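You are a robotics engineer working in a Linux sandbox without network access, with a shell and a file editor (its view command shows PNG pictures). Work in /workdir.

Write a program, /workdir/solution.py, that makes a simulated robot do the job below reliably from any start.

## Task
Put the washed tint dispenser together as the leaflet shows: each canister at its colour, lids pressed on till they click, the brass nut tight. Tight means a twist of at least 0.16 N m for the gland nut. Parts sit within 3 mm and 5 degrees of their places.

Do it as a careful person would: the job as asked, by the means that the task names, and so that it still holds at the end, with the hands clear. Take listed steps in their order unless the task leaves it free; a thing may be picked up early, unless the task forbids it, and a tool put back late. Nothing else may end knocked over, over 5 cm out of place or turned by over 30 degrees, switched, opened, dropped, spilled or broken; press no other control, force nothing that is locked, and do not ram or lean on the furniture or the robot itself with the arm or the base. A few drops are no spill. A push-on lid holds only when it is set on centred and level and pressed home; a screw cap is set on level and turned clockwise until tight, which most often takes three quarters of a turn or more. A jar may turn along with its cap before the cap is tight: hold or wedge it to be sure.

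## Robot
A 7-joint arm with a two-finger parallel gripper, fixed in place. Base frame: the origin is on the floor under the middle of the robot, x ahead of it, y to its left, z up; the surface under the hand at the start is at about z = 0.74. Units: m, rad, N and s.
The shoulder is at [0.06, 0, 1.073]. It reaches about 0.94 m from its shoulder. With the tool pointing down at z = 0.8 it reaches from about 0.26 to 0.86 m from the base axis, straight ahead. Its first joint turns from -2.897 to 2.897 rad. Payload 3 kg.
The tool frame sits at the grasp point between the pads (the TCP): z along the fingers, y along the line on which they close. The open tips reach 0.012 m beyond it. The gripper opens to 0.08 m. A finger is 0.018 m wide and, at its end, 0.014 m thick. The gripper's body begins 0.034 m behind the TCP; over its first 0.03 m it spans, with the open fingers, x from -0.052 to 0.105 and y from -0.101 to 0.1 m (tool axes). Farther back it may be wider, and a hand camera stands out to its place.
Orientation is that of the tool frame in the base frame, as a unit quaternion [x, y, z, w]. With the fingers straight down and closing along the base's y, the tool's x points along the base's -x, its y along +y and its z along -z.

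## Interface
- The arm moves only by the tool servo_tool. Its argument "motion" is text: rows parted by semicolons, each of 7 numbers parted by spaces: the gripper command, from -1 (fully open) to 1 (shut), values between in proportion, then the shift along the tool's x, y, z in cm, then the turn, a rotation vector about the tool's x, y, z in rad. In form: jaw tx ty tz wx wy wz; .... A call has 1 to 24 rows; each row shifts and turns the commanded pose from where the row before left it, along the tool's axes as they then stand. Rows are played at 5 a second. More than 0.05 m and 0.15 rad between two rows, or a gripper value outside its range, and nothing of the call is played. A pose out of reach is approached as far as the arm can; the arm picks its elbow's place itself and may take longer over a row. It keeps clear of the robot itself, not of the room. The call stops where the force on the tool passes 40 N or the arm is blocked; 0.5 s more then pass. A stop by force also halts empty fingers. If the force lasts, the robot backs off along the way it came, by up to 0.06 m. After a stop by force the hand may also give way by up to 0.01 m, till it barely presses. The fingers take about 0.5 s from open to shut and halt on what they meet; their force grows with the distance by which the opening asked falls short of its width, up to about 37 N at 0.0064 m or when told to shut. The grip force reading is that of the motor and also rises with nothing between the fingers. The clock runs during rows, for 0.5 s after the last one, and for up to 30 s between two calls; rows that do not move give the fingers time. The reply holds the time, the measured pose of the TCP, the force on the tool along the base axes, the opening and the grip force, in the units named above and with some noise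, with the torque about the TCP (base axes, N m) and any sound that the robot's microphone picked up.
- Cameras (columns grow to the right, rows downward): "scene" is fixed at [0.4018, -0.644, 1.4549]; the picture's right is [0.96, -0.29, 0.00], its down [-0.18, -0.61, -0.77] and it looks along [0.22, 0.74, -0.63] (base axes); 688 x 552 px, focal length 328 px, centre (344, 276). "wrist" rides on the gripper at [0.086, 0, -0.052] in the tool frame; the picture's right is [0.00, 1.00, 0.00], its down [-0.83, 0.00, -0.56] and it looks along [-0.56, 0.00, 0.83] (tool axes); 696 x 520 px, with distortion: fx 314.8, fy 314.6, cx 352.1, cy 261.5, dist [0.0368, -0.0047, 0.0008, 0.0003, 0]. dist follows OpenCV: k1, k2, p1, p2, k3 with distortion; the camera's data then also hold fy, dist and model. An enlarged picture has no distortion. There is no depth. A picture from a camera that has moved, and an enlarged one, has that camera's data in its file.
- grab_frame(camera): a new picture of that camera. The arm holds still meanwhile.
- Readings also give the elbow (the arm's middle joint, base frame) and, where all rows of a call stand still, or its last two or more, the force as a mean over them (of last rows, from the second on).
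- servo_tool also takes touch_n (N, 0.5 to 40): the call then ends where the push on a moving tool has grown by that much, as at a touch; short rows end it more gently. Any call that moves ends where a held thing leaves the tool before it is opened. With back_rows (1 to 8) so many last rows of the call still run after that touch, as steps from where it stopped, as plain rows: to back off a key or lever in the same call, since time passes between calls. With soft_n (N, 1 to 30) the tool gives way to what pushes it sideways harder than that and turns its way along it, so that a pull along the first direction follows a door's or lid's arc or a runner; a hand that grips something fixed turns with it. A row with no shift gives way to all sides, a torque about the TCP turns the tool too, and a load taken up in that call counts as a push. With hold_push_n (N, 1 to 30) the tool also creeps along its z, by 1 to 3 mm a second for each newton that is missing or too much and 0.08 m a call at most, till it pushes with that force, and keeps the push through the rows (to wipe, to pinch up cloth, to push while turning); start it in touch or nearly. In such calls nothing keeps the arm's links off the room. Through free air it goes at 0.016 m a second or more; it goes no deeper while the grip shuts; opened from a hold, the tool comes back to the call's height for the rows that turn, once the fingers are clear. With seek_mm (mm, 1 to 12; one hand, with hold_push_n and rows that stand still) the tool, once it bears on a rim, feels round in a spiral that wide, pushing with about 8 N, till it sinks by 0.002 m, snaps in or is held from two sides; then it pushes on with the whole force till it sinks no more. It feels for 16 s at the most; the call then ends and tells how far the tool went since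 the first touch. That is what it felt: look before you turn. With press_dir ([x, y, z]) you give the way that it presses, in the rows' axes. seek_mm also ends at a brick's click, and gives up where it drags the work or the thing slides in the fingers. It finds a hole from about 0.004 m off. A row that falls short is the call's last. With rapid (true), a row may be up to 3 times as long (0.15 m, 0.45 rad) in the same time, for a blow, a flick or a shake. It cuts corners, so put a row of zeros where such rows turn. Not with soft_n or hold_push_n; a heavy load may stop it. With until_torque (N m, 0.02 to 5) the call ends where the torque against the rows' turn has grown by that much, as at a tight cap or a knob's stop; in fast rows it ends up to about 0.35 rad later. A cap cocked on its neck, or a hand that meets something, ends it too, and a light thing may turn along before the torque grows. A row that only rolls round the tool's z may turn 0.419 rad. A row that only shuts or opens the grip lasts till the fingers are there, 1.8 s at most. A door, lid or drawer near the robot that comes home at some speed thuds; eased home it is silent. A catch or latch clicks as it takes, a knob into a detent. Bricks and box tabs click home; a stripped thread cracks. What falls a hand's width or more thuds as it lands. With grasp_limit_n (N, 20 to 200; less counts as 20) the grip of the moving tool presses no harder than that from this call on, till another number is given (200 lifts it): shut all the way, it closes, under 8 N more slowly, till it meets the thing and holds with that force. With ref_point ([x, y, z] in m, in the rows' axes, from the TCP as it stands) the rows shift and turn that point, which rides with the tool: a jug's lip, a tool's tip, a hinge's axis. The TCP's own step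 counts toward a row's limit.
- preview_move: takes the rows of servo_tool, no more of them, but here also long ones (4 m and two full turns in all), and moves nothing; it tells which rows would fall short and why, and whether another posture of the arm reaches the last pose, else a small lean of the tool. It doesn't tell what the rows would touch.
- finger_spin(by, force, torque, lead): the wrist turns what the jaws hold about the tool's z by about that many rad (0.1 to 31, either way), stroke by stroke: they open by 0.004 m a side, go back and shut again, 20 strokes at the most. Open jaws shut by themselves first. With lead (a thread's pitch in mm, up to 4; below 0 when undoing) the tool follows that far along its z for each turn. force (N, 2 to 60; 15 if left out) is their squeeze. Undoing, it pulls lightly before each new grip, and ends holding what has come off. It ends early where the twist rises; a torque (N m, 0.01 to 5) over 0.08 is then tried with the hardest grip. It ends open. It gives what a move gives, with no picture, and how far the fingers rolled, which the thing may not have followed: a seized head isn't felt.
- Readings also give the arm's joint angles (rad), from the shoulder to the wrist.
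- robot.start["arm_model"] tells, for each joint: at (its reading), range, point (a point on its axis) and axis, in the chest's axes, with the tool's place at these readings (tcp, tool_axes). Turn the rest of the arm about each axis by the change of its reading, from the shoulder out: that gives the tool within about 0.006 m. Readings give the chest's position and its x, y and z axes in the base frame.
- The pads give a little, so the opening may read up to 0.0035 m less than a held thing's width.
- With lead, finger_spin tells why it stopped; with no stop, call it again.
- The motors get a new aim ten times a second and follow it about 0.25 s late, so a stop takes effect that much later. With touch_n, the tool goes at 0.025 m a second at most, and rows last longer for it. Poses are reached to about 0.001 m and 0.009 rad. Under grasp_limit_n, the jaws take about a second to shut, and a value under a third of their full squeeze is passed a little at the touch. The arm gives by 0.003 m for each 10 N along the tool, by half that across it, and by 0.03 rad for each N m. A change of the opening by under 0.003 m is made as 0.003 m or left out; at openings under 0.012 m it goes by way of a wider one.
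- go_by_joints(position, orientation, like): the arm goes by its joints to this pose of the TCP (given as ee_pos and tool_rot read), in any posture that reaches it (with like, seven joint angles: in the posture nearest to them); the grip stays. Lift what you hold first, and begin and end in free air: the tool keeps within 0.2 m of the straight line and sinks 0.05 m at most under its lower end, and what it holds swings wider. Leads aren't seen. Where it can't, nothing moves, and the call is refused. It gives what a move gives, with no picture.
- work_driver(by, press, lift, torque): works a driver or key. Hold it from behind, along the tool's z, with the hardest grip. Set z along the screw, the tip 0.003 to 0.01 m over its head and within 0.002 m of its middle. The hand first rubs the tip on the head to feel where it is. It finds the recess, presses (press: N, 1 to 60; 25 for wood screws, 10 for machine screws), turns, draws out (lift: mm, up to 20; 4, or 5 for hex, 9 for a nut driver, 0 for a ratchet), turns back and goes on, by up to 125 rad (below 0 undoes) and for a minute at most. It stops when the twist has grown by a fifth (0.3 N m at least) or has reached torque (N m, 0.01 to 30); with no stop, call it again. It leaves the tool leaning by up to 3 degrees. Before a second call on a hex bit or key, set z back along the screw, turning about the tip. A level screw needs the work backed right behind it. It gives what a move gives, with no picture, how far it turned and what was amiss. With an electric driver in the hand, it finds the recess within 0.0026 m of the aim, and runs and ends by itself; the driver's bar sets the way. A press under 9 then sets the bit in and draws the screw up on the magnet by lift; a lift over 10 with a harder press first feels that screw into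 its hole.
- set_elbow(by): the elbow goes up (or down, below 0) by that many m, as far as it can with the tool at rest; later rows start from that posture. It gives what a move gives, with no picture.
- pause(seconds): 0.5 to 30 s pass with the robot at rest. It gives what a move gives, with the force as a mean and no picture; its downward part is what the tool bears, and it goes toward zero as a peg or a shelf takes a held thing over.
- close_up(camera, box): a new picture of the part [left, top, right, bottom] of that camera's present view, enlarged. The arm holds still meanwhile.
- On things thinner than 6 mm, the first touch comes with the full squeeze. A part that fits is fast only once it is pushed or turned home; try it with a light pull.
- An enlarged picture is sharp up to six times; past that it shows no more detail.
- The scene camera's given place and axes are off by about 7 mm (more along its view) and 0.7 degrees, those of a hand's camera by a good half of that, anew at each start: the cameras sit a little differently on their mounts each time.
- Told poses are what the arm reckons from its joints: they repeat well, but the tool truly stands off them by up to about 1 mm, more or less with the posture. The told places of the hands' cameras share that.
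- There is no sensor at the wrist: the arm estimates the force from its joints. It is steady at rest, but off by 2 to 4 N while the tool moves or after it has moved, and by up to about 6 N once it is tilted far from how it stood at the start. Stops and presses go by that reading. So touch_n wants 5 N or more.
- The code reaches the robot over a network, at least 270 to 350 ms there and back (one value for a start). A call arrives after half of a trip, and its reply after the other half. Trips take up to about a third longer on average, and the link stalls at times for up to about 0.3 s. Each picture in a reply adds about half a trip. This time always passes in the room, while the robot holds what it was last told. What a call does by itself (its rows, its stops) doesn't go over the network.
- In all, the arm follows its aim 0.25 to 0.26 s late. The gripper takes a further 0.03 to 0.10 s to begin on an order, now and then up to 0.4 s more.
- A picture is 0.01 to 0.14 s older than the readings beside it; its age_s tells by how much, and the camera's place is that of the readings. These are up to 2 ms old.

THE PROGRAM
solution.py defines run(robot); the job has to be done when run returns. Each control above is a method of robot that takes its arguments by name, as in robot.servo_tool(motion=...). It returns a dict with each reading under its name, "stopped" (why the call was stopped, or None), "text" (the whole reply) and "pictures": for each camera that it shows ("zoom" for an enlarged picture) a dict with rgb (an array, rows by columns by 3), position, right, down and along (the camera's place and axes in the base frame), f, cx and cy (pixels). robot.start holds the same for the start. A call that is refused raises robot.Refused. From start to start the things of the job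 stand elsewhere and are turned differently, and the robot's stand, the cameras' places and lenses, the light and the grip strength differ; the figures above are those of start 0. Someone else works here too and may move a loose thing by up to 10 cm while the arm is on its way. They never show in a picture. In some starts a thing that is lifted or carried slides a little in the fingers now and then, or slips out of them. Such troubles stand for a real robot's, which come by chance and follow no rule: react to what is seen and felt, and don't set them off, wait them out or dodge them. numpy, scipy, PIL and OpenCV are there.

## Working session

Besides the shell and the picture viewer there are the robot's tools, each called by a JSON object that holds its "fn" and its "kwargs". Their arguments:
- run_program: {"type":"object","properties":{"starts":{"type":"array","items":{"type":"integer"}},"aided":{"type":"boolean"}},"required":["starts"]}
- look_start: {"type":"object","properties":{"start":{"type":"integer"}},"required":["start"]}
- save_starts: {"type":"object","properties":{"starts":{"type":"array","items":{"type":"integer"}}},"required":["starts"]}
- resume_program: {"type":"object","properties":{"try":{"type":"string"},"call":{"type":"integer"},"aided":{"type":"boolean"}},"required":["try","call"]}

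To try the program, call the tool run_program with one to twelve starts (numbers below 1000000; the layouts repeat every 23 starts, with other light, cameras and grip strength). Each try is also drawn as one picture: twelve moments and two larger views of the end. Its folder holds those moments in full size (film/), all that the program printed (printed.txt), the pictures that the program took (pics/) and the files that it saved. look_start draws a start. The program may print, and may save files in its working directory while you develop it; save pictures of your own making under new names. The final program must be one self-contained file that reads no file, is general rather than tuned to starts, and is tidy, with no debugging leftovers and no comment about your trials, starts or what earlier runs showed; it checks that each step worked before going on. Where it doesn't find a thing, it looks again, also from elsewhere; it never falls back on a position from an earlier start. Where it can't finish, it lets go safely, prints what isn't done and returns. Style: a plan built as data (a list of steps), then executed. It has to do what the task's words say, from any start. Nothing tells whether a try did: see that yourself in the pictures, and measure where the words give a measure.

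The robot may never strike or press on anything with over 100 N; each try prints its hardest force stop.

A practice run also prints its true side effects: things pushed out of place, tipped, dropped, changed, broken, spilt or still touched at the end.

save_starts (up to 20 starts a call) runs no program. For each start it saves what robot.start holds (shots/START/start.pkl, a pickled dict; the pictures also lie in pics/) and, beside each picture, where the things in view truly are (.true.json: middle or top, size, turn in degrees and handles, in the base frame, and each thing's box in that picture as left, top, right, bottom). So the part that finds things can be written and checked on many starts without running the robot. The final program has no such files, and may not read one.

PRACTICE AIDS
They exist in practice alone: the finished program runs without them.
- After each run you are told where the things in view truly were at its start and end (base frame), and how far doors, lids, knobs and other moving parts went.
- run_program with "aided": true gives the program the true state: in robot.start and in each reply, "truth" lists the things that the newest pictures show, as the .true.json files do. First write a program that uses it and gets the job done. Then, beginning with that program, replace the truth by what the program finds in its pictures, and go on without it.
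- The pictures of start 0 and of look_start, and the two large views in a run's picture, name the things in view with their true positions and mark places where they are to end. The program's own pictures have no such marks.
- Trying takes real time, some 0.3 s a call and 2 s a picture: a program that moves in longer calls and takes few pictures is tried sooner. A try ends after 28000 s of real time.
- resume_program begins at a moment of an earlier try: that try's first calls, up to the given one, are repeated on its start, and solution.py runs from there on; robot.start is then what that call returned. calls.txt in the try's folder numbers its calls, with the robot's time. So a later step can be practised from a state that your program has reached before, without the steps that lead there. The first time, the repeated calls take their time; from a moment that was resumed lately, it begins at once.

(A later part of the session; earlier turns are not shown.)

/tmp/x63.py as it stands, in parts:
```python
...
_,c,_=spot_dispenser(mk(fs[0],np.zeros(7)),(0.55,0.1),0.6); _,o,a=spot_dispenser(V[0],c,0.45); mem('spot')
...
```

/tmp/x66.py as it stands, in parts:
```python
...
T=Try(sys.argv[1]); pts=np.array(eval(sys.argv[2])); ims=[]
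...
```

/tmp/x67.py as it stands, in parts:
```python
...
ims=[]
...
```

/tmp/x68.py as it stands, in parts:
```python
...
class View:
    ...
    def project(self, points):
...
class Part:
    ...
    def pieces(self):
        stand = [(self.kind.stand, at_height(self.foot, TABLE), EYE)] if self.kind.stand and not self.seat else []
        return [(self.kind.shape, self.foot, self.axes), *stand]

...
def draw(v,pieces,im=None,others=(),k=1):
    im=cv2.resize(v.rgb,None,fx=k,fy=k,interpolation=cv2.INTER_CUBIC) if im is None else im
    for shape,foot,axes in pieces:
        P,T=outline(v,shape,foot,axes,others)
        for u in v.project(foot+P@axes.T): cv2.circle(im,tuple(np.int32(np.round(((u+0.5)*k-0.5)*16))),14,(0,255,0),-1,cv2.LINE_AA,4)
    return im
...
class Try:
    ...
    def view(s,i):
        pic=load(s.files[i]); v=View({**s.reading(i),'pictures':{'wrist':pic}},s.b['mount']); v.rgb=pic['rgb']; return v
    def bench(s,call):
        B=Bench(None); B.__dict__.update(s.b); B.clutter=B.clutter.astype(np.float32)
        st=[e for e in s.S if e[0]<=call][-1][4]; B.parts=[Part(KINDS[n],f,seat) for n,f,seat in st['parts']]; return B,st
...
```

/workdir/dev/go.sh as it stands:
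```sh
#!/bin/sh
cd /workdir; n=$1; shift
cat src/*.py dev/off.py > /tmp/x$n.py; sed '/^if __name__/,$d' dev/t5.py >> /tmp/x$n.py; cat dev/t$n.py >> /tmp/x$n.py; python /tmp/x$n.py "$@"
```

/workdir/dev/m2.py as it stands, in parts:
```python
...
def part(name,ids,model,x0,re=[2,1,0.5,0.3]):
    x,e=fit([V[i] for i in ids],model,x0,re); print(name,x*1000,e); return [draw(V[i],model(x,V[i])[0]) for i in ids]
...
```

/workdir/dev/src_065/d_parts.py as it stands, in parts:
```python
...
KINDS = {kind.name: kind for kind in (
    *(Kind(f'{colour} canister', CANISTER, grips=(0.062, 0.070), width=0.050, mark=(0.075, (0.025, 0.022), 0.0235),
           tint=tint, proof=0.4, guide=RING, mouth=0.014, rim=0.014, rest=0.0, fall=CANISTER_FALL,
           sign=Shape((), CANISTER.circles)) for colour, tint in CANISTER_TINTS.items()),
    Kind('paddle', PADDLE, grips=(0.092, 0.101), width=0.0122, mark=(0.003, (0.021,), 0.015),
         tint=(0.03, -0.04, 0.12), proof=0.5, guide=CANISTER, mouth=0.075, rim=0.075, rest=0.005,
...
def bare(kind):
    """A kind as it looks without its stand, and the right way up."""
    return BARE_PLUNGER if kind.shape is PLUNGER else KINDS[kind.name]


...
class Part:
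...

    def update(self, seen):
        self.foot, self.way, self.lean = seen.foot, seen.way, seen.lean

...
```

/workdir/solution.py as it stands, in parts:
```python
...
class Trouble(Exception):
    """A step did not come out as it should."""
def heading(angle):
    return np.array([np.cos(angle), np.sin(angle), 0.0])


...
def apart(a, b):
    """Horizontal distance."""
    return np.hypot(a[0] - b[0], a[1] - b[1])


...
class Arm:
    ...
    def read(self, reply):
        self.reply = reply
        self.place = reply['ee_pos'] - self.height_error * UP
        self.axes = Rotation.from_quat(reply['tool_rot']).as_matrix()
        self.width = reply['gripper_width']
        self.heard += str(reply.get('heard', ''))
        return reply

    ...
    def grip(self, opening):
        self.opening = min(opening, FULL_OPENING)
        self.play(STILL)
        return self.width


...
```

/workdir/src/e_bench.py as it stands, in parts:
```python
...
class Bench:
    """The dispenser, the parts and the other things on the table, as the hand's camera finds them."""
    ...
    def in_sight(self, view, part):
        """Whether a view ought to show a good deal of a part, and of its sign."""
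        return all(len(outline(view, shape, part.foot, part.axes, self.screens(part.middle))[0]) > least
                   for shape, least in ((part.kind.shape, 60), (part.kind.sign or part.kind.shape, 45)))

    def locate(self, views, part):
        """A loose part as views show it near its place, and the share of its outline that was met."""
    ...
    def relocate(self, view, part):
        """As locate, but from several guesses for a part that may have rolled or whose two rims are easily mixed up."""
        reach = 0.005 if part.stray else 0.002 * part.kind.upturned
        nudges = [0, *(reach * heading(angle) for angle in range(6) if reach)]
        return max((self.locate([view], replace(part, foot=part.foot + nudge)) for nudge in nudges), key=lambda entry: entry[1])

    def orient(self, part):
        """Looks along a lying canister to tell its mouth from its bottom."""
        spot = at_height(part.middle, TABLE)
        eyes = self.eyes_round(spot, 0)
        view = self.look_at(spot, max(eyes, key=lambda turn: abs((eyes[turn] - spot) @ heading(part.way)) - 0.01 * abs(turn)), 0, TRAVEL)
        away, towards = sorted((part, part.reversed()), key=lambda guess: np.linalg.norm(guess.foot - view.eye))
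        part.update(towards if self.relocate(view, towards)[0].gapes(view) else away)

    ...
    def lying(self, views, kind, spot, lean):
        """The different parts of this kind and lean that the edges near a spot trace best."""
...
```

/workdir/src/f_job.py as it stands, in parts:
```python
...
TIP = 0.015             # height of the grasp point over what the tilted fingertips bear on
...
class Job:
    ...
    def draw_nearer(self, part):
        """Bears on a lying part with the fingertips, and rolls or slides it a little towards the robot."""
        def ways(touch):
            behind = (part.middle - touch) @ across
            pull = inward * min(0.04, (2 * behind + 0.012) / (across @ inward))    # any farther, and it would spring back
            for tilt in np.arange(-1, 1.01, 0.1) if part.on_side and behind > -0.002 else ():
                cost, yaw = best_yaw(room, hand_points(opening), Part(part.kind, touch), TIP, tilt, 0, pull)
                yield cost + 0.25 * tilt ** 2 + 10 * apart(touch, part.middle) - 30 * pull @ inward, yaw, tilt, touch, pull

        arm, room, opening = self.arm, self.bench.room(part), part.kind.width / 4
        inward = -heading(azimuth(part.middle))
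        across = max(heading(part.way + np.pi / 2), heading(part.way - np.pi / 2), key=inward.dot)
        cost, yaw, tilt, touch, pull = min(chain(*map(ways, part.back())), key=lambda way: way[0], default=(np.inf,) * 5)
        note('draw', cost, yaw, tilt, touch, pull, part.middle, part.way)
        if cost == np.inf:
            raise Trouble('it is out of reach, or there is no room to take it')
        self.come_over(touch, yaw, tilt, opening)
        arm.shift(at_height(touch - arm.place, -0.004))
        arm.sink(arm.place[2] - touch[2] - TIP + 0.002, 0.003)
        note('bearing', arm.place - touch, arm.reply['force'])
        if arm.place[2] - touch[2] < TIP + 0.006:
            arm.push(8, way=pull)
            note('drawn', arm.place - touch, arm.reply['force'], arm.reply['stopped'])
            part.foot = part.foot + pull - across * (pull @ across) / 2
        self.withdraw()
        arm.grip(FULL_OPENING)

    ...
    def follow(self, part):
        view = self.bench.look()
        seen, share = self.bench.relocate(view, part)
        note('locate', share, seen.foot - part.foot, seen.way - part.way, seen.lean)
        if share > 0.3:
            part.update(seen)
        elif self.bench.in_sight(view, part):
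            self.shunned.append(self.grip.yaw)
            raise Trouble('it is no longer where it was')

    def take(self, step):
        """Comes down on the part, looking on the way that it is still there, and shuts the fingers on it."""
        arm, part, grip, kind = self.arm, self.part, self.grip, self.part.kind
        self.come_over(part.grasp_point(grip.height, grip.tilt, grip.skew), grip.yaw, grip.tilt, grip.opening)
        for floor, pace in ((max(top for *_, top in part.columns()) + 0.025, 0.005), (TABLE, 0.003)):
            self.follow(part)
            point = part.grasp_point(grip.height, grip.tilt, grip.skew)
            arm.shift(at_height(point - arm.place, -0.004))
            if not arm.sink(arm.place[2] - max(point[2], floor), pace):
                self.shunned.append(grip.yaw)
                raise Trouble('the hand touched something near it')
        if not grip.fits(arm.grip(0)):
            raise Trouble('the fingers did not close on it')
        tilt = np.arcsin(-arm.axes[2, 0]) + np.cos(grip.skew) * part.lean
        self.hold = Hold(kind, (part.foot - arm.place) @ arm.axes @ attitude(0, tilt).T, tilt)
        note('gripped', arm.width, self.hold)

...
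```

```bash
cd /workdir; python - <<'E'
p='src/e_bench.py'; s=open(p).read()
old=s[s.index("        return max((self.locate([view], replace(part, foot=part.foot + nudge))"):s.index("    def orient(")]
new='''        nudges += [side * roll * heading(part.way + np.pi / 2) for side in (-1, 1) for roll in (0.014, 0.024, 0.034) if part.on_side]
        fits = (self.locate([view], replace(part, foot=part.foot + nudge)) for nudge in nudges)
        return max(((seen, share - 0.2 * seen.away_from(part)) for seen, share in fits), key=lambda entry: entry[1])

'''
s=s.replace(old,new)
open(p,'w').write(s)
p='src/d_parts.py'; s=open(p).read()
s=s.replace("""    def update(self, seen):""","""    def away_from(self, other):
        return apart(self.middle, other.middle) > 0.012

    def update(self, seen):""")
open(p,'w').write(s)
p='src/f_job.py'; s=open(p).read()
old=s[s.index("        if share > 0.3:\n            part.update(seen)"):s.index("    def take(self")]
new='''        if share > 0.3 and not seen.away_from(part):
            part.update(seen)
        elif self.bench.in_sight(view, part):
            self.shunned.append(self.grip.yaw)
            raise Trouble('it is no longer where it was')

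'''
s=s.replace(old,new)
s=s.replace("touch[2] < TIP + 0.006","touch[2] < TIP + 0.009")
open(p,'w').write(s)
E
cat > dev/t69.py <<'E'
import re
# replay every follow() on a lying part in the dev runs: old against new
for d in sorted(glob.glob('/workdir/runs/0[5-7]*')):
    if not os.path.exists(d+'/log.txt') or not os.path.exists(d+'/log.pkl'): continue
    L=open(d+'/log.txt').read().split('\n'); T=None; p=None
    for l in L:
        m=re.match(r'(\d+) move (.*) \[(\S+) (\S+) (\S+)\] (\S+) (\S+) (\S+)',l)
        if m:
            way,lean=float(m[6]),float(m[7]); kind=bare(KINDS[m[2]]); p=None
            if 0.5<lean<2.6:
                p=Part.lying(kind,np.zeros(3),way,lean); p.foot=p.foot+np.array([float(m[k]) for k in (3,4,5)])/1000-p.middle
        if '=====' in l or 'gripped' in l: p=None
        m=re.match(r'(\d+) locate (\S+)',l)
        if m and p:
            try: T=T or Try(os.path.basename(d)); v=T.view(int(m[1])-1)
            except Exception as e: continue
            B=Bench(None); q,share=B.relocate(v,p)
            print(d[-11:],m[1],kind.name[:6],m[2],'%.2f'%share,'%.0f'%(1000*apart(q.middle,p.middle)),'AWAY' if q.away_from(p) else '',end=' | ')
            if share>0.3: p=q
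E
dev/go.sh 69;  (cat src/*.py dev/hooks.py dev/resume.py dev/r9.py; echo "ATTEMPTS=3; CASE=('060_start69',717,(0.4447,0.786),2.38)") > solution.py; python -m py_compile solution.py
```

```text
055_start42 102 yellow 0.887 0.90 1  | 055_start42 107 yellow 0.905 0.91 0  | 055_start42 190 yellow 0.848 0.85 1  | 055_start42 195 yellow 0.883 0.88 0  | 055_start42 218 yellow 0.901 0.91 1  | 055_start42 223 yellow 0.905 0.91 0  | 057_start36 278 blue c 0.915 0.92 2  | 057_start36 283 blue c 0.896 0.90 1  | 057_start36 305 blue c 0.857 0.86 1  | 057_start36 310 blue c 0.890 0.89 1  | 060_start57 371 paddle 0.752 0.75 1  | 060_start57 376 paddle 0.806 0.80 0  | 060_start57 452 paddle 0.720 0.71 1  | 060_start57 457 paddle 0.783 0.78 0  | 060_start57 481 paddle 0.709 0.70 0  | 060_start57 486 paddle 0.698 0.70 0  | 062_start69 173 yellow 0.849 0.85 1  | 062_start69 178 yellow 0.892 0.89 0  | 062_start69 202 yellow 0.908 0.91 1  | 062_start69 207 yellow 0.905 0.91 0  | 063_start69 93 yellow 0.886 0.90 2  | 063_start69 98 yellow 0.973 0.97 0  | 063_start69 183 yellow 0.875 0.86 0  | 063_start69 188 yellow 0.913 0.91 1  | 063_start69 278 yellow 0.895 0.89 1  | 063_start69 283 yellow 0.899 0.90 0  | 063_start69 432 yellow 0.877 0.88 1  | 063_start69 437 yellow 0.847 0.85 1  | 066_start84 174 red ca 0.786 0.79 1  | 066_start84 179 red ca 0.910 0.92 0  | 066_start84 210 red ca 0.844 0.84 1  | 066_start84 215 red ca 0.917 0.92 0  | 066_start89 169 red ca 0.840 0.84 1  | 066_start89 174 red ca 0.897 0.90 0  | 066_start89 292 red ca 0.809 0.81 1  | 066_start89 297 red ca 0.878 0.88 0  | 066_start89 453 yellow 0.869 0.88 1  | 066_start89 458 yellow 0.811 0.80 0  | 066_start89 523 yellow 0.888 0.88 1  | 066_start89 528 yellow 0.872 0.87 1  | 066_start89 615 yellow 0.875 0.88 1  | 066_start89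 620 yellow 0.858 0.86 0  | 066_start89 1014 lid 0.976 0.98 8  | 066_start89 1019 lid 1.000 1.00 1  | 067_start92 351 yellow 0.791 0.78 2  | 067_start92 356 yellow 0.682 0.68 0  | 067_start92 386 yellow 0.862 0.86 1  | 067_start92 391 yellow 0.897 0.90 1  | 070_start69 100 yellow 0.501 0.50 5  | 070_start69 105 yellow 0.421 0.42 3  | 
```

```bash
cd /workdir; cat > dev/t70.py <<'E'
T=Try('070_start69'); B=Bench(None); ims=[]
p=Part.lying(KINDS['yellow canister'],np.zeros(3),2.393,1.544); p.foot=p.foot+np.array([432.6,746.1,762.9])/1000-p.middle
for i in [f for f in T.frames if 86<=f<=106]:
    v=T.view(i); q,share=B.relocate(v,p); print(i+1,q.middle,q.way,q.lean,share)
    best=max((B.locate([v],Part.lying(p.kind,p.middle+[dx,dy,0],p.way+dw,1.57)) for dx in np.arange(-0.03,0.031,0.01) for dy in np.arange(-0.03,0.031,0.01) for dw in (-0.2,0,0.2)),key=lambda e:e[1]); print('   best',best[0].middle,best[0].way,best[0].lean,best[1])
    im=draw(v,q.pieces(),k=2); c=np.int32(2*v.project(q.middle)); ims.append(np.pad(im,((200,200),(200,200),(0,0)))[max(c[1],0):max(c[1],0)+400,c[0]:c[0]+360][:,:,::-1])
cv2.imwrite('/tmp/a.png',np.hstack(ims))
E
dev/go.sh 70
```

```text
92 [0.4324 0.7459 0.7633] 2.390868056257151 1.5379255829375011 0.4992619752883911
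   best [0.4217 0.755  0.7647] 2.420945019535747 1.530702253063091 0.6557394
96 [0.433  0.7451 0.763 ] 2.3851917926094197 1.5443817138989455 0.47783616185188293
   best [0.4205 0.757  0.7621] 2.36475782789677 1.6102554157391769 0.8177083
100 [0.4359 0.7423 0.7644] 2.378860077802509 1.5256428505767754 0.5043258666992188
   best [0.4211 0.7567 0.7633] 2.371877380083395 1.594524662512452 0.93193716
105 [0.4243 0.7536 0.7646] 2.379626438885811 1.5563665260778028 0.7175952196121216
   best [0.4203 0.7576 0.7644] 2.371131655672862 1.5755253022094187 0.9402174
```

View /tmp/a.png

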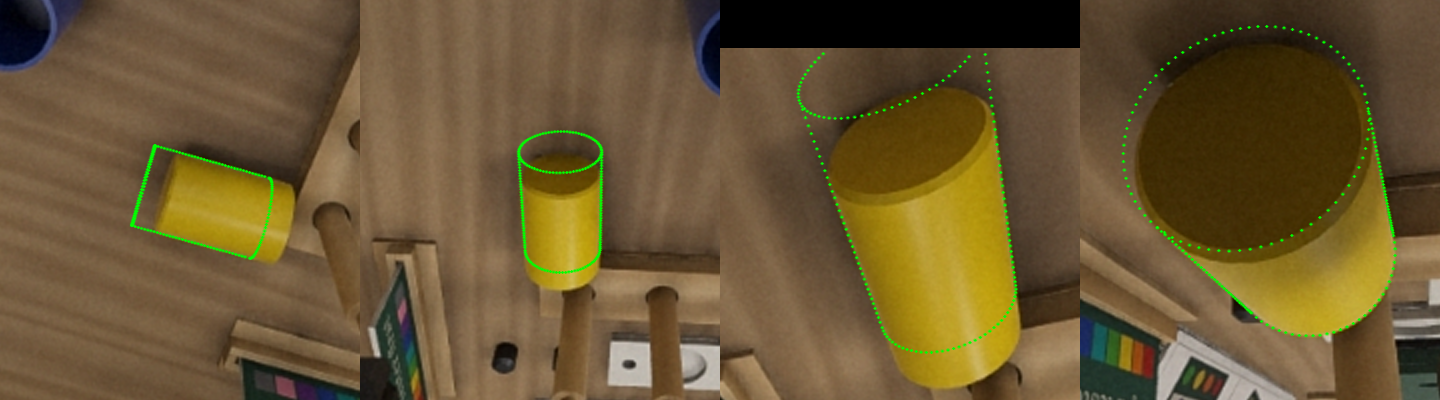

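```bash
cd /workdir; ls; wc -l src/*.py; cat build.sh; cat dev/go.sh
```

```text
__pycache__
build.sh
dev
pics
runs
shots
solution.py
src
start0
  345 src/a_base.py
  158 src/b_fit.py
   58 src/c_stereo.py
  253 src/d_parts.py
  293 src/e_bench.py
  489 src/f_job.py
 1596 total
#!/bin/sh
cd /workdir
if [ "$1" = final ]; then cat src/*.py | grep -v '^ *note(' > solution.py; else cat src/*.py dev/hooks.py > solution.py; fi
python -m py_compile solution.py && wc -l solution.py
#!/bin/sh
cd /workdir; n=$1; shift
cat src/*.py dev/off.py > /tmp/x$n.py; sed '/^if __name__/,$d' dev/t5.py >> /tmp/x$n.py; cat dev/t$n.py >> /tmp/x$n.py; python /tmp/x$n.py "$@"
```

```bash
cd /workdir; cat src/a_base.py src/b_fit.py
```

```text
"""Assembles the tint dispenser: canisters, paddles, lids, plunger and gland nut.

The hand's camera surveys the table, and models of the round parts are fitted to the edges in its pictures.
PLAN, at the end, lists the steps; each is a row of actions that raise Trouble where they do not come out right,
upon which the hand gets clear, looks again and takes the step up anew.
All lengths are in metres and all places in the base frame, unless a name says otherwise.
"""
from dataclasses import dataclass, replace
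from functools import cache, lru_cache
from itertools import chain, product

import cv2
import numpy as np
from scipy.ndimage import gaussian_filter
from scipy.optimize import least_squares
from scipy.spatial.transform import Rotation

UP = np.array([0.0, 0.0, 1.0])
TABLE = 0.7405
DECK = TABLE + 0.045
TRAVEL = 1.03


class Trouble(Exception):
    """A step did not come out as it should."""


def heading(angle):
    return np.array([np.cos(angle), np.sin(angle), 0.0])


def circle(radius):
    return radius * np.array([heading(angle) for angle in np.arange(0, 2 * np.pi, 0.2)])


def wrapped(angle):
    return (angle + np.pi) % (2 * np.pi) - np.pi


def at_height(point, z):
    return np.array([point[0], point[1], z])


def apart(a, b):
    """Horizontal distance."""
    return np.hypot(a[0] - b[0], a[1] - b[1])


# ---------------------------------------------------------------- the arm

SHOULDER = np.array([0.06, 0.0, 1.073])
YAW_RANGE = np.radians([-105, 195])
TURNS = np.radians(np.arange(-97.5, 190, 7.5))
FULL_OPENING = 0.08
STILL = [[0] * 6] * 2


def attitude(yaw, tilt):
    """Tool axes for fingers that point down, leaning by tilt towards the heading yaw."""
    ahead, left = heading(yaw), heading(yaw + np.pi / 2)
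    return np.c_[-np.cos(tilt) * ahead - np.sin(tilt) * UP, left, np.sin(tilt) * ahead - np.cos(tilt) * UP]


def azimuth(point):
    return np.arctan2(point[1], point[0] - SHOULDER[0])


def wrist_of(point, along):
    """The middle of the last joint, and the wrist centre, which stands off its axis towards the shoulder."""
    flange = point - 0.207 * along
    inward = np.cross(along, np.cross(SHOULDER - flange, along))
    return flange, flange + 0.088 * inward / np.linalg.norm(inward)


def in_reach(point, yaw, tilt, nearest=0.27, farthest=0.712):
    flange, wrist = wrist_of(point, attitude(yaw, tilt)[:, 2])
    return (nearest < np.linalg.norm(wrist - SHOULDER) < farthest and apart(flange, SHOULDER) > nearest + 0.02
            and YAW_RANGE[0] < yaw - azimuth(point) < YAW_RANGE[1])


def wrist_allows(point, yaw, tilt):
    """Whether the wrist stays bent the usual way and its last joint in range, with the elbow up."""
    _, left, along = attitude(yaw, tilt).T
    flange, wrist = wrist_of(point, along)
    span, out = np.linalg.norm(wrist - SHOULDER), heading(azimuth(flange))
    slant = np.arccos((SHOULDER - wrist)[2] / span) - np.arccos((0.393 ** 2 + span ** 2 - 0.326 ** 2) / (2 * 0.393 * span)) - 0.21
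    hinge = np.cross(np.sin(slant) * out - np.cos(slant) * UP, along)
    turn = yaw - azimuth(point)
    roll = turn + wrapped(np.arctan2(np.cross(left, hinge) @ along, left @ hinge) - turn)
    return slant > np.arctan2(along @ out, -along[2]) - 0.1 and YAW_RANGE[0] < roll < YAW_RANGE[1]


def yaw_at(point, way):
    """A heading as a yaw, counted round the way that the wrist can turn at a point."""
    middle = azimuth(point) + YAW_RANGE.mean()
    return middle + wrapped(way - middle)


def drawn_in(point, yaw, tilt):
    """The nearest place in easy reach, on the line from the shoulder's foot through the point."""
    way = heading(azimuth(point))
    for shift in sorted(np.arange(-0.5, 0.3, 0.004), key=abs):
        if in_reach(point + shift * way, yaw, tilt, farthest=0.7):
            return point + shift * way
    raise Trouble('a pose is out of reach')


class Arm:
    """Turns poses into rows, and keeps track of the commanded pose that the rows build on."""

    def __init__(self, robot):
        self.robot = robot
        self.opening, self.heard = FULL_OPENING, ''
        self.height_error = 0.0    # by how much the told poses are too high
        self.read(robot.start)
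        self.aim_here()

    def read(self, reply):
        self.reply = reply
        self.place = reply['ee_pos'] - self.height_error * UP
        self.axes = Rotation.from_quat(reply['tool_rot']).as_matrix()
        self.width = reply['gripper_width']
        self.heard += str(reply.get('heard', ''))
        return reply

    def aim_here(self):
        self.aim, self.aim_axes = self.place.copy(), self.axes.copy()
        self.yaw = yaw_at(self.place, np.arctan2(-self.axes[0, 1], self.axes[1, 1]))
        self.tilt = np.arcsin(-self.axes[2, 0])

    def play(self, rows, **guards):
        """Returns whether the rows ran to their end."""
        jaw = 1 - 2 * self.opening / FULL_OPENING
        for first in range(0, len(rows), 24):
            motion = '; '.join(' '.join(f'{v:.5f}' for v in (jaw, *row)) for row in rows[first:first + 24])
            try:
                reply = self.read(self.robot.servo_tool(motion=motion, **guards))
            except self.robot.Refused as refusal:
                self.aim_here()
                raise Trouble(f'a move was refused: {refusal}') from refusal
            if reply['stopped'] or any(key.startswith('out of reach') for key in reply):
                self.aim_here()
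                if 'left the tool' in str(reply['stopped']):
                    raise Trouble('it slipped out of the fingers')
                return False
        return True

    def rows_to(self, point, yaw, tilt, step, turn=0.13):
        swing = abs(yaw - self.yaw) + abs(tilt - self.tilt)
        count = int(max(np.linalg.norm(point - self.aim) / step, swing / turn)) + 1
        rows, shift = [], (point - self.aim) / count
        for share in np.arange(1, count + 1) / count:
            axes = attitude(self.yaw + share * (yaw - self.yaw), self.tilt + share * (tilt - self.tilt))
            rows.append([*(100 * shift @ self.aim_axes), *Rotation.from_matrix(self.aim_axes.T @ axes).as_rotvec()])
            self.aim_axes = axes
        self.aim, self.yaw, self.tilt = np.array(point), yaw, tilt
        return rows

    def run_through(self, poses, step):
        """Moves through free air, and takes its bearings anew where the commanded pose has crept off the reckoned one."""
        if not self.play([row for pose in poses for row in self.rows_to(*pose, step)]):
            raise Trouble(self.reply['stopped'] or 'a pose is out of reach')
        if np.linalg.norm(self.place - self.aim) > 0.0015 or abs(self.axes - self.aim_axes).max() > 0.012:
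            self.aim_here()

    def move(self, point, yaw=None, tilt=None, step=0.025):
        self.run_through([(point, self.yaw if yaw is None else yaw, self.tilt if tilt is None else tilt)], step)

    def rise(self, z):
        self.move(at_height(self.aim, max(z, self.aim[2])))

    def shift(self, way, step=0.02, **guards):
        """A fine move without turning. Returns whether it ran to its end."""
        return self.play(self.rows_to(self.aim + way, self.yaw, self.tilt, step) + STILL, **guards)

    def right_elbow(self):
        """Brings the elbow back over the line from shoulder to hand, for it wanders sideways on long moves."""
        joints = np.array(self.reply['joint angles'])
        if abs(joints[2]) < 0.35:
            return
        model, goal = self.robot.start['arm_model'], Rotation.from_matrix(self.aim_axes)

        def miss(angles):
            place, axes = np.array(model['tcp']), Rotation.from_matrix(np.transpose(model['tool_axes']))
            for angle, point, axis in zip((angles - model['at'])[::-1], model['point'][::-1], model['axis'][::-1]):
                turn = Rotation.from_rotvec(angle * np.array(axis))
                place, axes = point + turn.apply(place - point), turn * axes
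            return np.r_[place + self.reply['chest position'] - self.aim, (axes * goal.inv()).as_rotvec(), angles[2]]

        seed = [azimuth(self.aim), joints[1], 0, joints[3], 0, joints[5], azimuth(self.aim) - self.yaw]
        try:
            self.read(self.robot.go_by_joints(position=(self.aim + self.height_error * UP).tolist(),
                                              orientation=goal.as_quat().tolist(), like=least_squares(miss, seed).x.tolist()))
        except self.robot.Refused:
            self.read(self.robot.set_elbow(by=0.3))

    def travel(self, point, yaw, tilt, step=0.045):
        """A long move, kept within easy reach, with the elbow seen to on the way."""
        start, goal = np.r_[self.aim, self.yaw, self.tilt], np.r_[point, yaw, tilt]
        count = int(max(np.abs(goal - start)[3:].sum() / 0.12, np.linalg.norm(point - self.aim) / 0.04)) + 1
        for leg in np.array_split(np.linspace(start, goal, count + 1)[1:], count // 14 + 1):
            self.run_through([(drawn_in(pose[:3], *pose[3:]), *pose[3:]) for pose in leg], step)
            self.right_elbow()

    def sink(self, depth, step):
        """Goes straight down till a touch that lasts, since the force is only an estimate. Returns whether it got there."""
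        goal = self.aim - depth * UP
        for _ in range(4):
            before = self.place[2]
            if self.shift(goal - self.aim, step, touch_n=6):
                return True
            if before - self.place[2] < 0.0015:
                break
        return False

    def push(self, force, twist=0.0, way=np.zeros(3), **guards):
        """Presses straight down with a force, meanwhile turning about the vertical or moving sideways, and eases off again."""
        rows = self.rows_to(self.aim + way, self.yaw + twist, self.tilt, 0.003, 0.08) if twist or way.any() else STILL
        if self.play(rows + STILL, hold_push_n=force, press_dir=(-UP @ self.aim_axes).tolist(), **guards):
            self.shift(0.0003 * force * UP)
            self.aim_here()

    def grip(self, opening):
        self.opening = min(opening, FULL_OPENING)
        self.play(STILL)
        return self.width


# ---------------------------------------------------------------- pictures

CAMERA_PLACE = np.array([0.086, 0.0, -0.052])
CAMERA_SIGHT = np.array([-0.562, 0.0, 0.827])
CELL = 0.0015


def vantage(point, yaw, tilt, z):
    """The place at a height from which the hand's camera looks straight at a point."""
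    eye, sight = attitude(yaw, tilt) @ CAMERA_PLACE, attitude(yaw, tilt) @ CAMERA_SIGHT
    return point - eye + sight * (z + eye[2] - point[2]) / sight[2]


class View:
    """A picture of the hand's camera, with the tool's pose and the jaws' width at that time."""

    def __init__(self, reply, mount):
        picture = reply['pictures']['wrist']
        self.rgb = picture['rgb']
        left, _, right = np.linalg.svd(np.c_[picture['right'], picture['down'], picture['along']])
        self.told_axes, self.told_eye = left @ right, np.array(picture['position'])
        self.focal = np.array([picture['f'], picture.get('fy', picture['f'])])
        self.centre = np.array([picture['cx'], picture['cy']]) - 0.5
        self.size = np.array(self.rgb.shape[1::-1])
        self.distortion = picture.get('dist', [0] * 5)
        self.told_tool, self.tool_axes = np.array(reply['ee_pos']), Rotation.from_quat(reply['tool_rot']).as_matrix()
        self.width, self.held = reply['gripper_width'], []
        self.remount(mount)

    @property
    @lru_cache(6)
    def image(self):
        """The smoothed picture's square root, in which the grain is about even."""
        return np.sqrt(cv2.GaussianBlur(self.rgb.astype(np.float32), (0, 0), 0.8) + 8)

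    def remount(self, mount):
        """Sets how the camera sits off its told pose: a shift and a turn in its own axes, and the arm's height error."""
        self.tool = self.told_tool - mount[6] * UP
        self.eye = self.told_eye + self.told_axes @ mount[:3] - mount[6] * UP
        self.axes = self.told_axes @ Rotation.from_rotvec(mount[3:6]).as_matrix()

    def project(self, points):
        local = (points - self.eye) @ self.axes
        depth = np.maximum(local[..., 2], 1e-3)
        x, y = np.clip(local[..., 0] / depth, -2, 2), np.clip(local[..., 1] / depth, -2, 2)
        k1, k2, p1, p2, k3 = self.distortion
        rr = x * x + y * y
        gain = 1 + rr * (k1 + rr * (k2 + rr * k3))
        bent = [x * gain + 2 * p1 * x * y + p2 * (rr + 2 * x * x), y * gain + p1 * (rr + 2 * y * y) + 2 * p2 * x * y]
        return np.stack(bent, -1) * self.focal + self.centre

    def sample(self, pixels):
        pixels = pixels.astype(np.float32)
        return cv2.remap(self.image, pixels[..., 0], pixels[..., 1], cv2.INTER_LINEAR, borderMode=cv2.BORDER_REPLICATE)

    def colour(self, points):
        return np.median(self.sample(self.project(np.array([points])))[0], 0) ** 2 - 5

    def tint(self, points):
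        """Red and blue against green on a plain face, as logarithms."""
        red, green, blue = np.log(self.colour(points))
        return np.array([red - green, blue - green])

    def inside(self, pixels):
        return ((pixels > 2) & (pixels < self.size - 3)).all(-1)


def grid(middle, half, z):
    steps = np.arange(-half, half, CELL)
    x, y = np.meshgrid(middle[0] + steps, middle[1] + steps, indexing='ij')
    return np.stack([x, y, np.full_like(x, z)], -1)


def ring_kernel(radius, width=0.7):
    half = int(radius / CELL + 3 * width) + 1
    x, y = np.mgrid[-half:half + 1, -half:half + 1]
    weight = np.exp(-0.5 * ((np.hypot(x, y) - radius / CELL) / width) ** 2)
    return weight / weight.sum(), np.exp(2j * np.arctan2(y, x))


def edge_grain(view, points):
    """The edges on a level grid, as complex numbers with twice the angle of their normals; and the colours there."""
    pixels = view.project(points)
    flat = view.sample(pixels)
    slope = (cv2.Scharr(flat, -1, 0, 1) + 1j * cv2.Scharr(flat, -1, 1, 0)) / 32
    return (slope ** 2).sum(2) / ((abs(slope) ** 2).sum(2) + 0.15 ** 2) * view.inside(pixels), flat


def roundness(view, points, radii):
    """For each point of a level grid, how well edges trace circles of these radii round it (1 at best)."""
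    grain, flat = edge_grain(view, points)
    score = 0
    for radius in radii:
        weight, direction = ring_kernel(radius)
        score = score + sum(cv2.filter2D(part(grain).copy(), -1, weight * part(direction)) for part in (np.real, np.imag))
    return score / len(radii), flat


HUES = {'red': (0.82, -0.41, -0.41), 'yellow': (0.49, 0.32, -0.81), 'blue': (-0.61, -0.16, 0.77)}
RING_ALONG = {'red': 0.075, 'yellow': 0.0, 'blue': -0.075}


def spot_dispenser(view, middle, half):
    """The best row of three coloured rings in a view: score (3 at best), middle ring's place, heading."""
    points = grid(middle, half, 0.8)
    score, flat = roundness(view, points, (0.0256, 0.030))
    tone = np.log(flat)
    contrast = cv2.filter2D(tone, -1, ring_kernel(0.028)[0]) - cv2.filter2D(tone, -1, ring_kernel(0.008, 3)[0])
    rings = {colour: cv2.dilate(score.clip(0, 1) * (contrast @ hue / 0.2).clip(0, 1), np.ones((3, 3)))
             for colour, hue in HUES.items()}
    found = []
    for angle in np.radians(np.arange(0, 360, 2)):
        total = sum(np.roll(rings[colour], np.rint(-along / CELL * heading(angle)[:2]).astype(int), (0, 1))
                    for colour, along in RING_ALONG.items())
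        cell = np.unravel_index(total.argmax(), total.shape)
        found.append((total[cell], points[cell], angle))
    return max(found, key=lambda entry: entry[0])


# ---------------------------------------------------------------- fitting round things to pictures

@dataclass(frozen=True)
class Shape:
    """A round thing on its foot: stacked drums (radius, bottom, top) and further circles (radius, height)."""
    drums: tuple
    circles: tuple = ()


def behind_drum(points, eye, radius, bottom, top):
    ray = eye - points
    ends = (np.array([[bottom + 2e-4], [top - 2e-4]]) - points[:, 2]) / (ray[:, 2] + 1e-9)
    enter, leave = ends.min(0).clip(0, 1), ends.max(0).clip(0, 1)
    nearest = (-(points * ray)[:, :2].sum(1) / (ray[:, :2] ** 2).sum(1)).clip(enter, leave)
    return (enter < leave) & (np.linalg.norm((points + nearest[:, None] * ray)[:, :2], axis=1) < radius - 1e-4)


def behind_fingers(view, points):
    eye, hidden = (view.eye - view.tool) @ view.tool_axes, False
    ray = (points - view.tool) @ view.tool_axes - eye + 1e-9
    for side in (-1, 1):
        for half, thick, front, back in ((0.0105, 0.017, 0.014, -0.012), (0.013, 0.03, -0.008, -0.06)):
            box = np.array([[-half, side * (view.width / 2 - 0.001), back], [half, side * (view.width / 2 + thick), front]])
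            ends = (box[:, None] - eye) / ray
            hidden = hidden | (ends.min(0).max(1) < np.minimum(ends.max(0).min(1), 1))
    return hidden


def outline(view, shape, foot, axes, others=()):
    """Points and tangents of the edges that a view should show of a shape, in the shape's own frame."""
    eye = (view.eye - foot) @ axes
    points, tangents = [], []
    for radius, z in {*shape.circles, *((radius, z) for radius, *ends in shape.drums for z in ends)}:
        turn = np.exp(2j * np.pi * np.linspace(0, 1, int(np.clip(3500 * radius, 16, 80)), endpoint=False))
        points.append(np.c_[radius * turn.real, radius * turn.imag, np.full(len(turn), z)])
        tangents.append(np.c_[-turn.imag, turn.real, np.zeros(len(turn))])
    for radius, bottom, top in shape.drums:
        heights = np.arange(bottom + 0.002, top - 0.001, 0.002)
        if np.hypot(*eye[:2]) > 1.5 * radius:
            for side in (-1, 1):
                angle = np.arctan2(eye[1], eye[0]) + side * np.arccos(radius / np.hypot(*eye[:2]))
                points.append(radius * heading(angle) + np.outer(heights, UP))
                tangents.append(np.tile(UP, (len(heights), 1)))
    points, tangents = np.vstack(points), np.vstack(tangents)
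    placed = foot + points @ axes.T
    shown = view.inside(view.project(placed)) & ~behind_fingers(view, placed)
    for other, other_foot, other_axes in ((shape, foot, axes), *view.held, *others):
        for drum in other.drums:
            shown &= ~behind_drum((placed - other_foot) @ other_axes, (view.eye - other_foot) @ other_axes, *drum)
    return points[shown], tangents[shown]


def likeness(view, shape, foot, axes, points, grain, shifts):
    """How well a level grid's edges trace a shape near the grid's middle, for each pair of shifts by so many cells."""
    local, tangents = outline(view, shape, foot, axes)
    rays = foot + np.array([local, local + 1e-4 * tangents]) @ axes.T - view.eye
    flat, further = view.eye + rays * (points[0, 0, 2] - view.eye[2]) / rays[..., 2:]
    i, j = np.rint((flat - points[0, 0])[:, :2] / CELL).astype(int).clip(-shifts[0], len(points) - shifts[-1] - 1).T
    normals = -np.exp(2j * np.angle((further - flat) @ [1, 1j, 0]))
    traced = grain[i[:, None, None] + shifts[:, None], j[:, None, None] + shifts]
    return np.tensordot(normals.conj(), traced, 1).real / max(len(local), 100)


def find_edges(view, points, tangents, reach):
    """The strongest edge across each outline point: its pixel, its normal in metres per pixel, its weight."""
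    pixels = view.project(points)
    along = view.project(points + 1e-4 * tangents) - pixels
    along /= np.linalg.norm(along, axis=1, keepdims=True) + 1e-12
    across = along[:, ::-1] * [1, -1]
    scale = view.focal[0] / ((points - view.eye) @ view.axes[:, 2])
    span = max(1.5, round(2 * reach * np.median(scale)) / 2)
    steps = np.arange(-span - 1, span + 1.1, 0.5)
    lines = pixels[:, None] + steps[:, None] * across[:, None]
    profile = sum(view.sample(lines + shift * along[:, None]) ** 2 for shift in (-1.5, 0, 1.5)) / 3
    slope = np.linalg.norm((profile[:, 2:] - profile[:, :-2]) / np.sqrt(4 * profile.mean(1, keepdims=True)), axis=2)
    peaks = (slope[:, 1:-1] >= slope[:, 2:]) & (slope[:, 1:-1] >= slope[:, :-2])
    best = (slope[:, 1:-1] * peaks * np.exp(-(steps[2:-2] / span) ** 2)).argmax(1)
    before, peak, after = (slope[np.arange(len(best)), best + k] for k in range(3))
    offset = steps[best + 2] + (0.25 * (before - after) / np.minimum(before - 2 * peak + after, -1e-6)).clip(-0.5, 0.5)
    weight = ((peak - 0.08) / 0.3).clip(0, 1) * peaks.any(1)
    return pixels + offset[:, None] * across, across / scale[:, None], weight


REACHES = (0.002, 0.001, 0.0006)


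def fit(views, model, guess, spread, reaches=REACHES, others=()):
    """Adjusts the numbers of model(numbers, view) -> [(shape, foot, axes)] to the edges in the views.

    The spread tells how far each number may be from its guess. Also returns the share of the outline that was met.
    """
    guess, stiffness = np.array(guess, float), np.asarray(spread, float) ** -2.0
    numbers, share = guess.copy(), 0.0
    for reach in reaches:
        seen = []
        for view in views:
            for index, (shape, foot, axes) in enumerate(model(numbers, view)):
                points, tangents = outline(view, shape, foot, axes, others)
                if len(points) > 8:
                    seen.append((view, index, points, *find_edges(view, foot + points @ axes.T, tangents @ axes.T, reach)))
        if not seen:
            return guess, 0.0

        def misses(trial):
            poses = {view: model(trial, view) for view in views}
            return np.concatenate([((view.project(poses[view][index][1] + points @ poses[view][index][2].T) - edge) * normal).sum(1)
                                   for view, index, points, edge, normal, _ in seen])

        weights = np.concatenate([entry[-1] for entry in seen])
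        pixel = np.concatenate([np.linalg.norm(entry[-2], axis=1) for entry in seen])
        miss = misses(numbers)
        slopes = np.stack([(misses(numbers + step) - miss) / 1e-5 for step in 1e-5 * np.eye(len(numbers))], 1)
        for _ in range(5):
            trust = weights / (1 + (miss / np.maximum(reach / 4, pixel / 3)) ** 2) / (pixel ** 2 + 0.0004 ** 2)
            change = np.linalg.solve(slopes.T @ (trust[:, None] * slopes) + np.diag(stiffness),
                                     slopes.T @ (trust * miss) + stiffness * (numbers - guess))
            numbers, miss = numbers - change, miss - slopes @ change
        share = np.sum(np.sqrt(weights) * (abs(miss) < np.maximum(0.0004, 0.6 * pixel))) / max(len(miss), 30)
    return numbers, share


EYE = np.eye(3)
RING_HEIGHT = 0.0135
RING = Shape((), ((0.030, RING_HEIGHT), (0.0256, RING_HEIGHT), (0.005, 0.0)))
BARREL = Shape(((0.0135, 0.04, 0.07),), ((0.0097, 0.07),))
BARREL_ALONG = -0.150


def calibrate(views, centre, angle):
    """Finds the dispenser's place (x, y) and heading together with the way the camera sits on the hand, and remounts the views."""
    def model(numbers, view):
        view.remount(numbers[3:])
        row = [(RING, along) for along in RING_ALONG.values()] + [(BARREL, BARREL_ALONG)]
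        return [(shape, at_height(numbers, DECK) + along * heading(numbers[2]), EYE) for shape, along in row]

    def ring_pixels(view, middle, way):
        return view.project(middle + np.outer(list(RING_ALONG.values()), heading(way)))

    def misses(numbers):
        pulls = [(numbers - guess) / spread]
        for view, pixels in sightings:
            view.remount(numbers[3:])
            pulls.append((ring_pixels(view, at_height(numbers, DECK + RING_HEIGHT), numbers[2]) - pixels).ravel() / 1.5)
        return np.concatenate(pulls)

    spread = np.array([0.02, 0.02, 0.05, 0.004, 0.004, 0.008, 0.01, 0.01, 0.01, 0.0007])
    numbers = np.array([*centre[:2], angle, *np.zeros(7)])
    for _ in range(2):
        guess = np.r_[numbers[:3], np.zeros(7)]
        spots = [(view, *spot_dispenser(view, guess, 0.16)) for view in views]
        sightings = [(view, ring_pixels(view, middle, way)) for view, score, middle, way in spots if score > 1.5]
        rough = least_squares(misses, guess, x_scale=spread, loss='soft_l1').x
        numbers, share = fit(views, model, rough, spread, (0.002, 0.002, 0.0015, 0.001, 0.0006))
        for view in views:
            view.remount(numbers[3:])
    return numbers, share
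```

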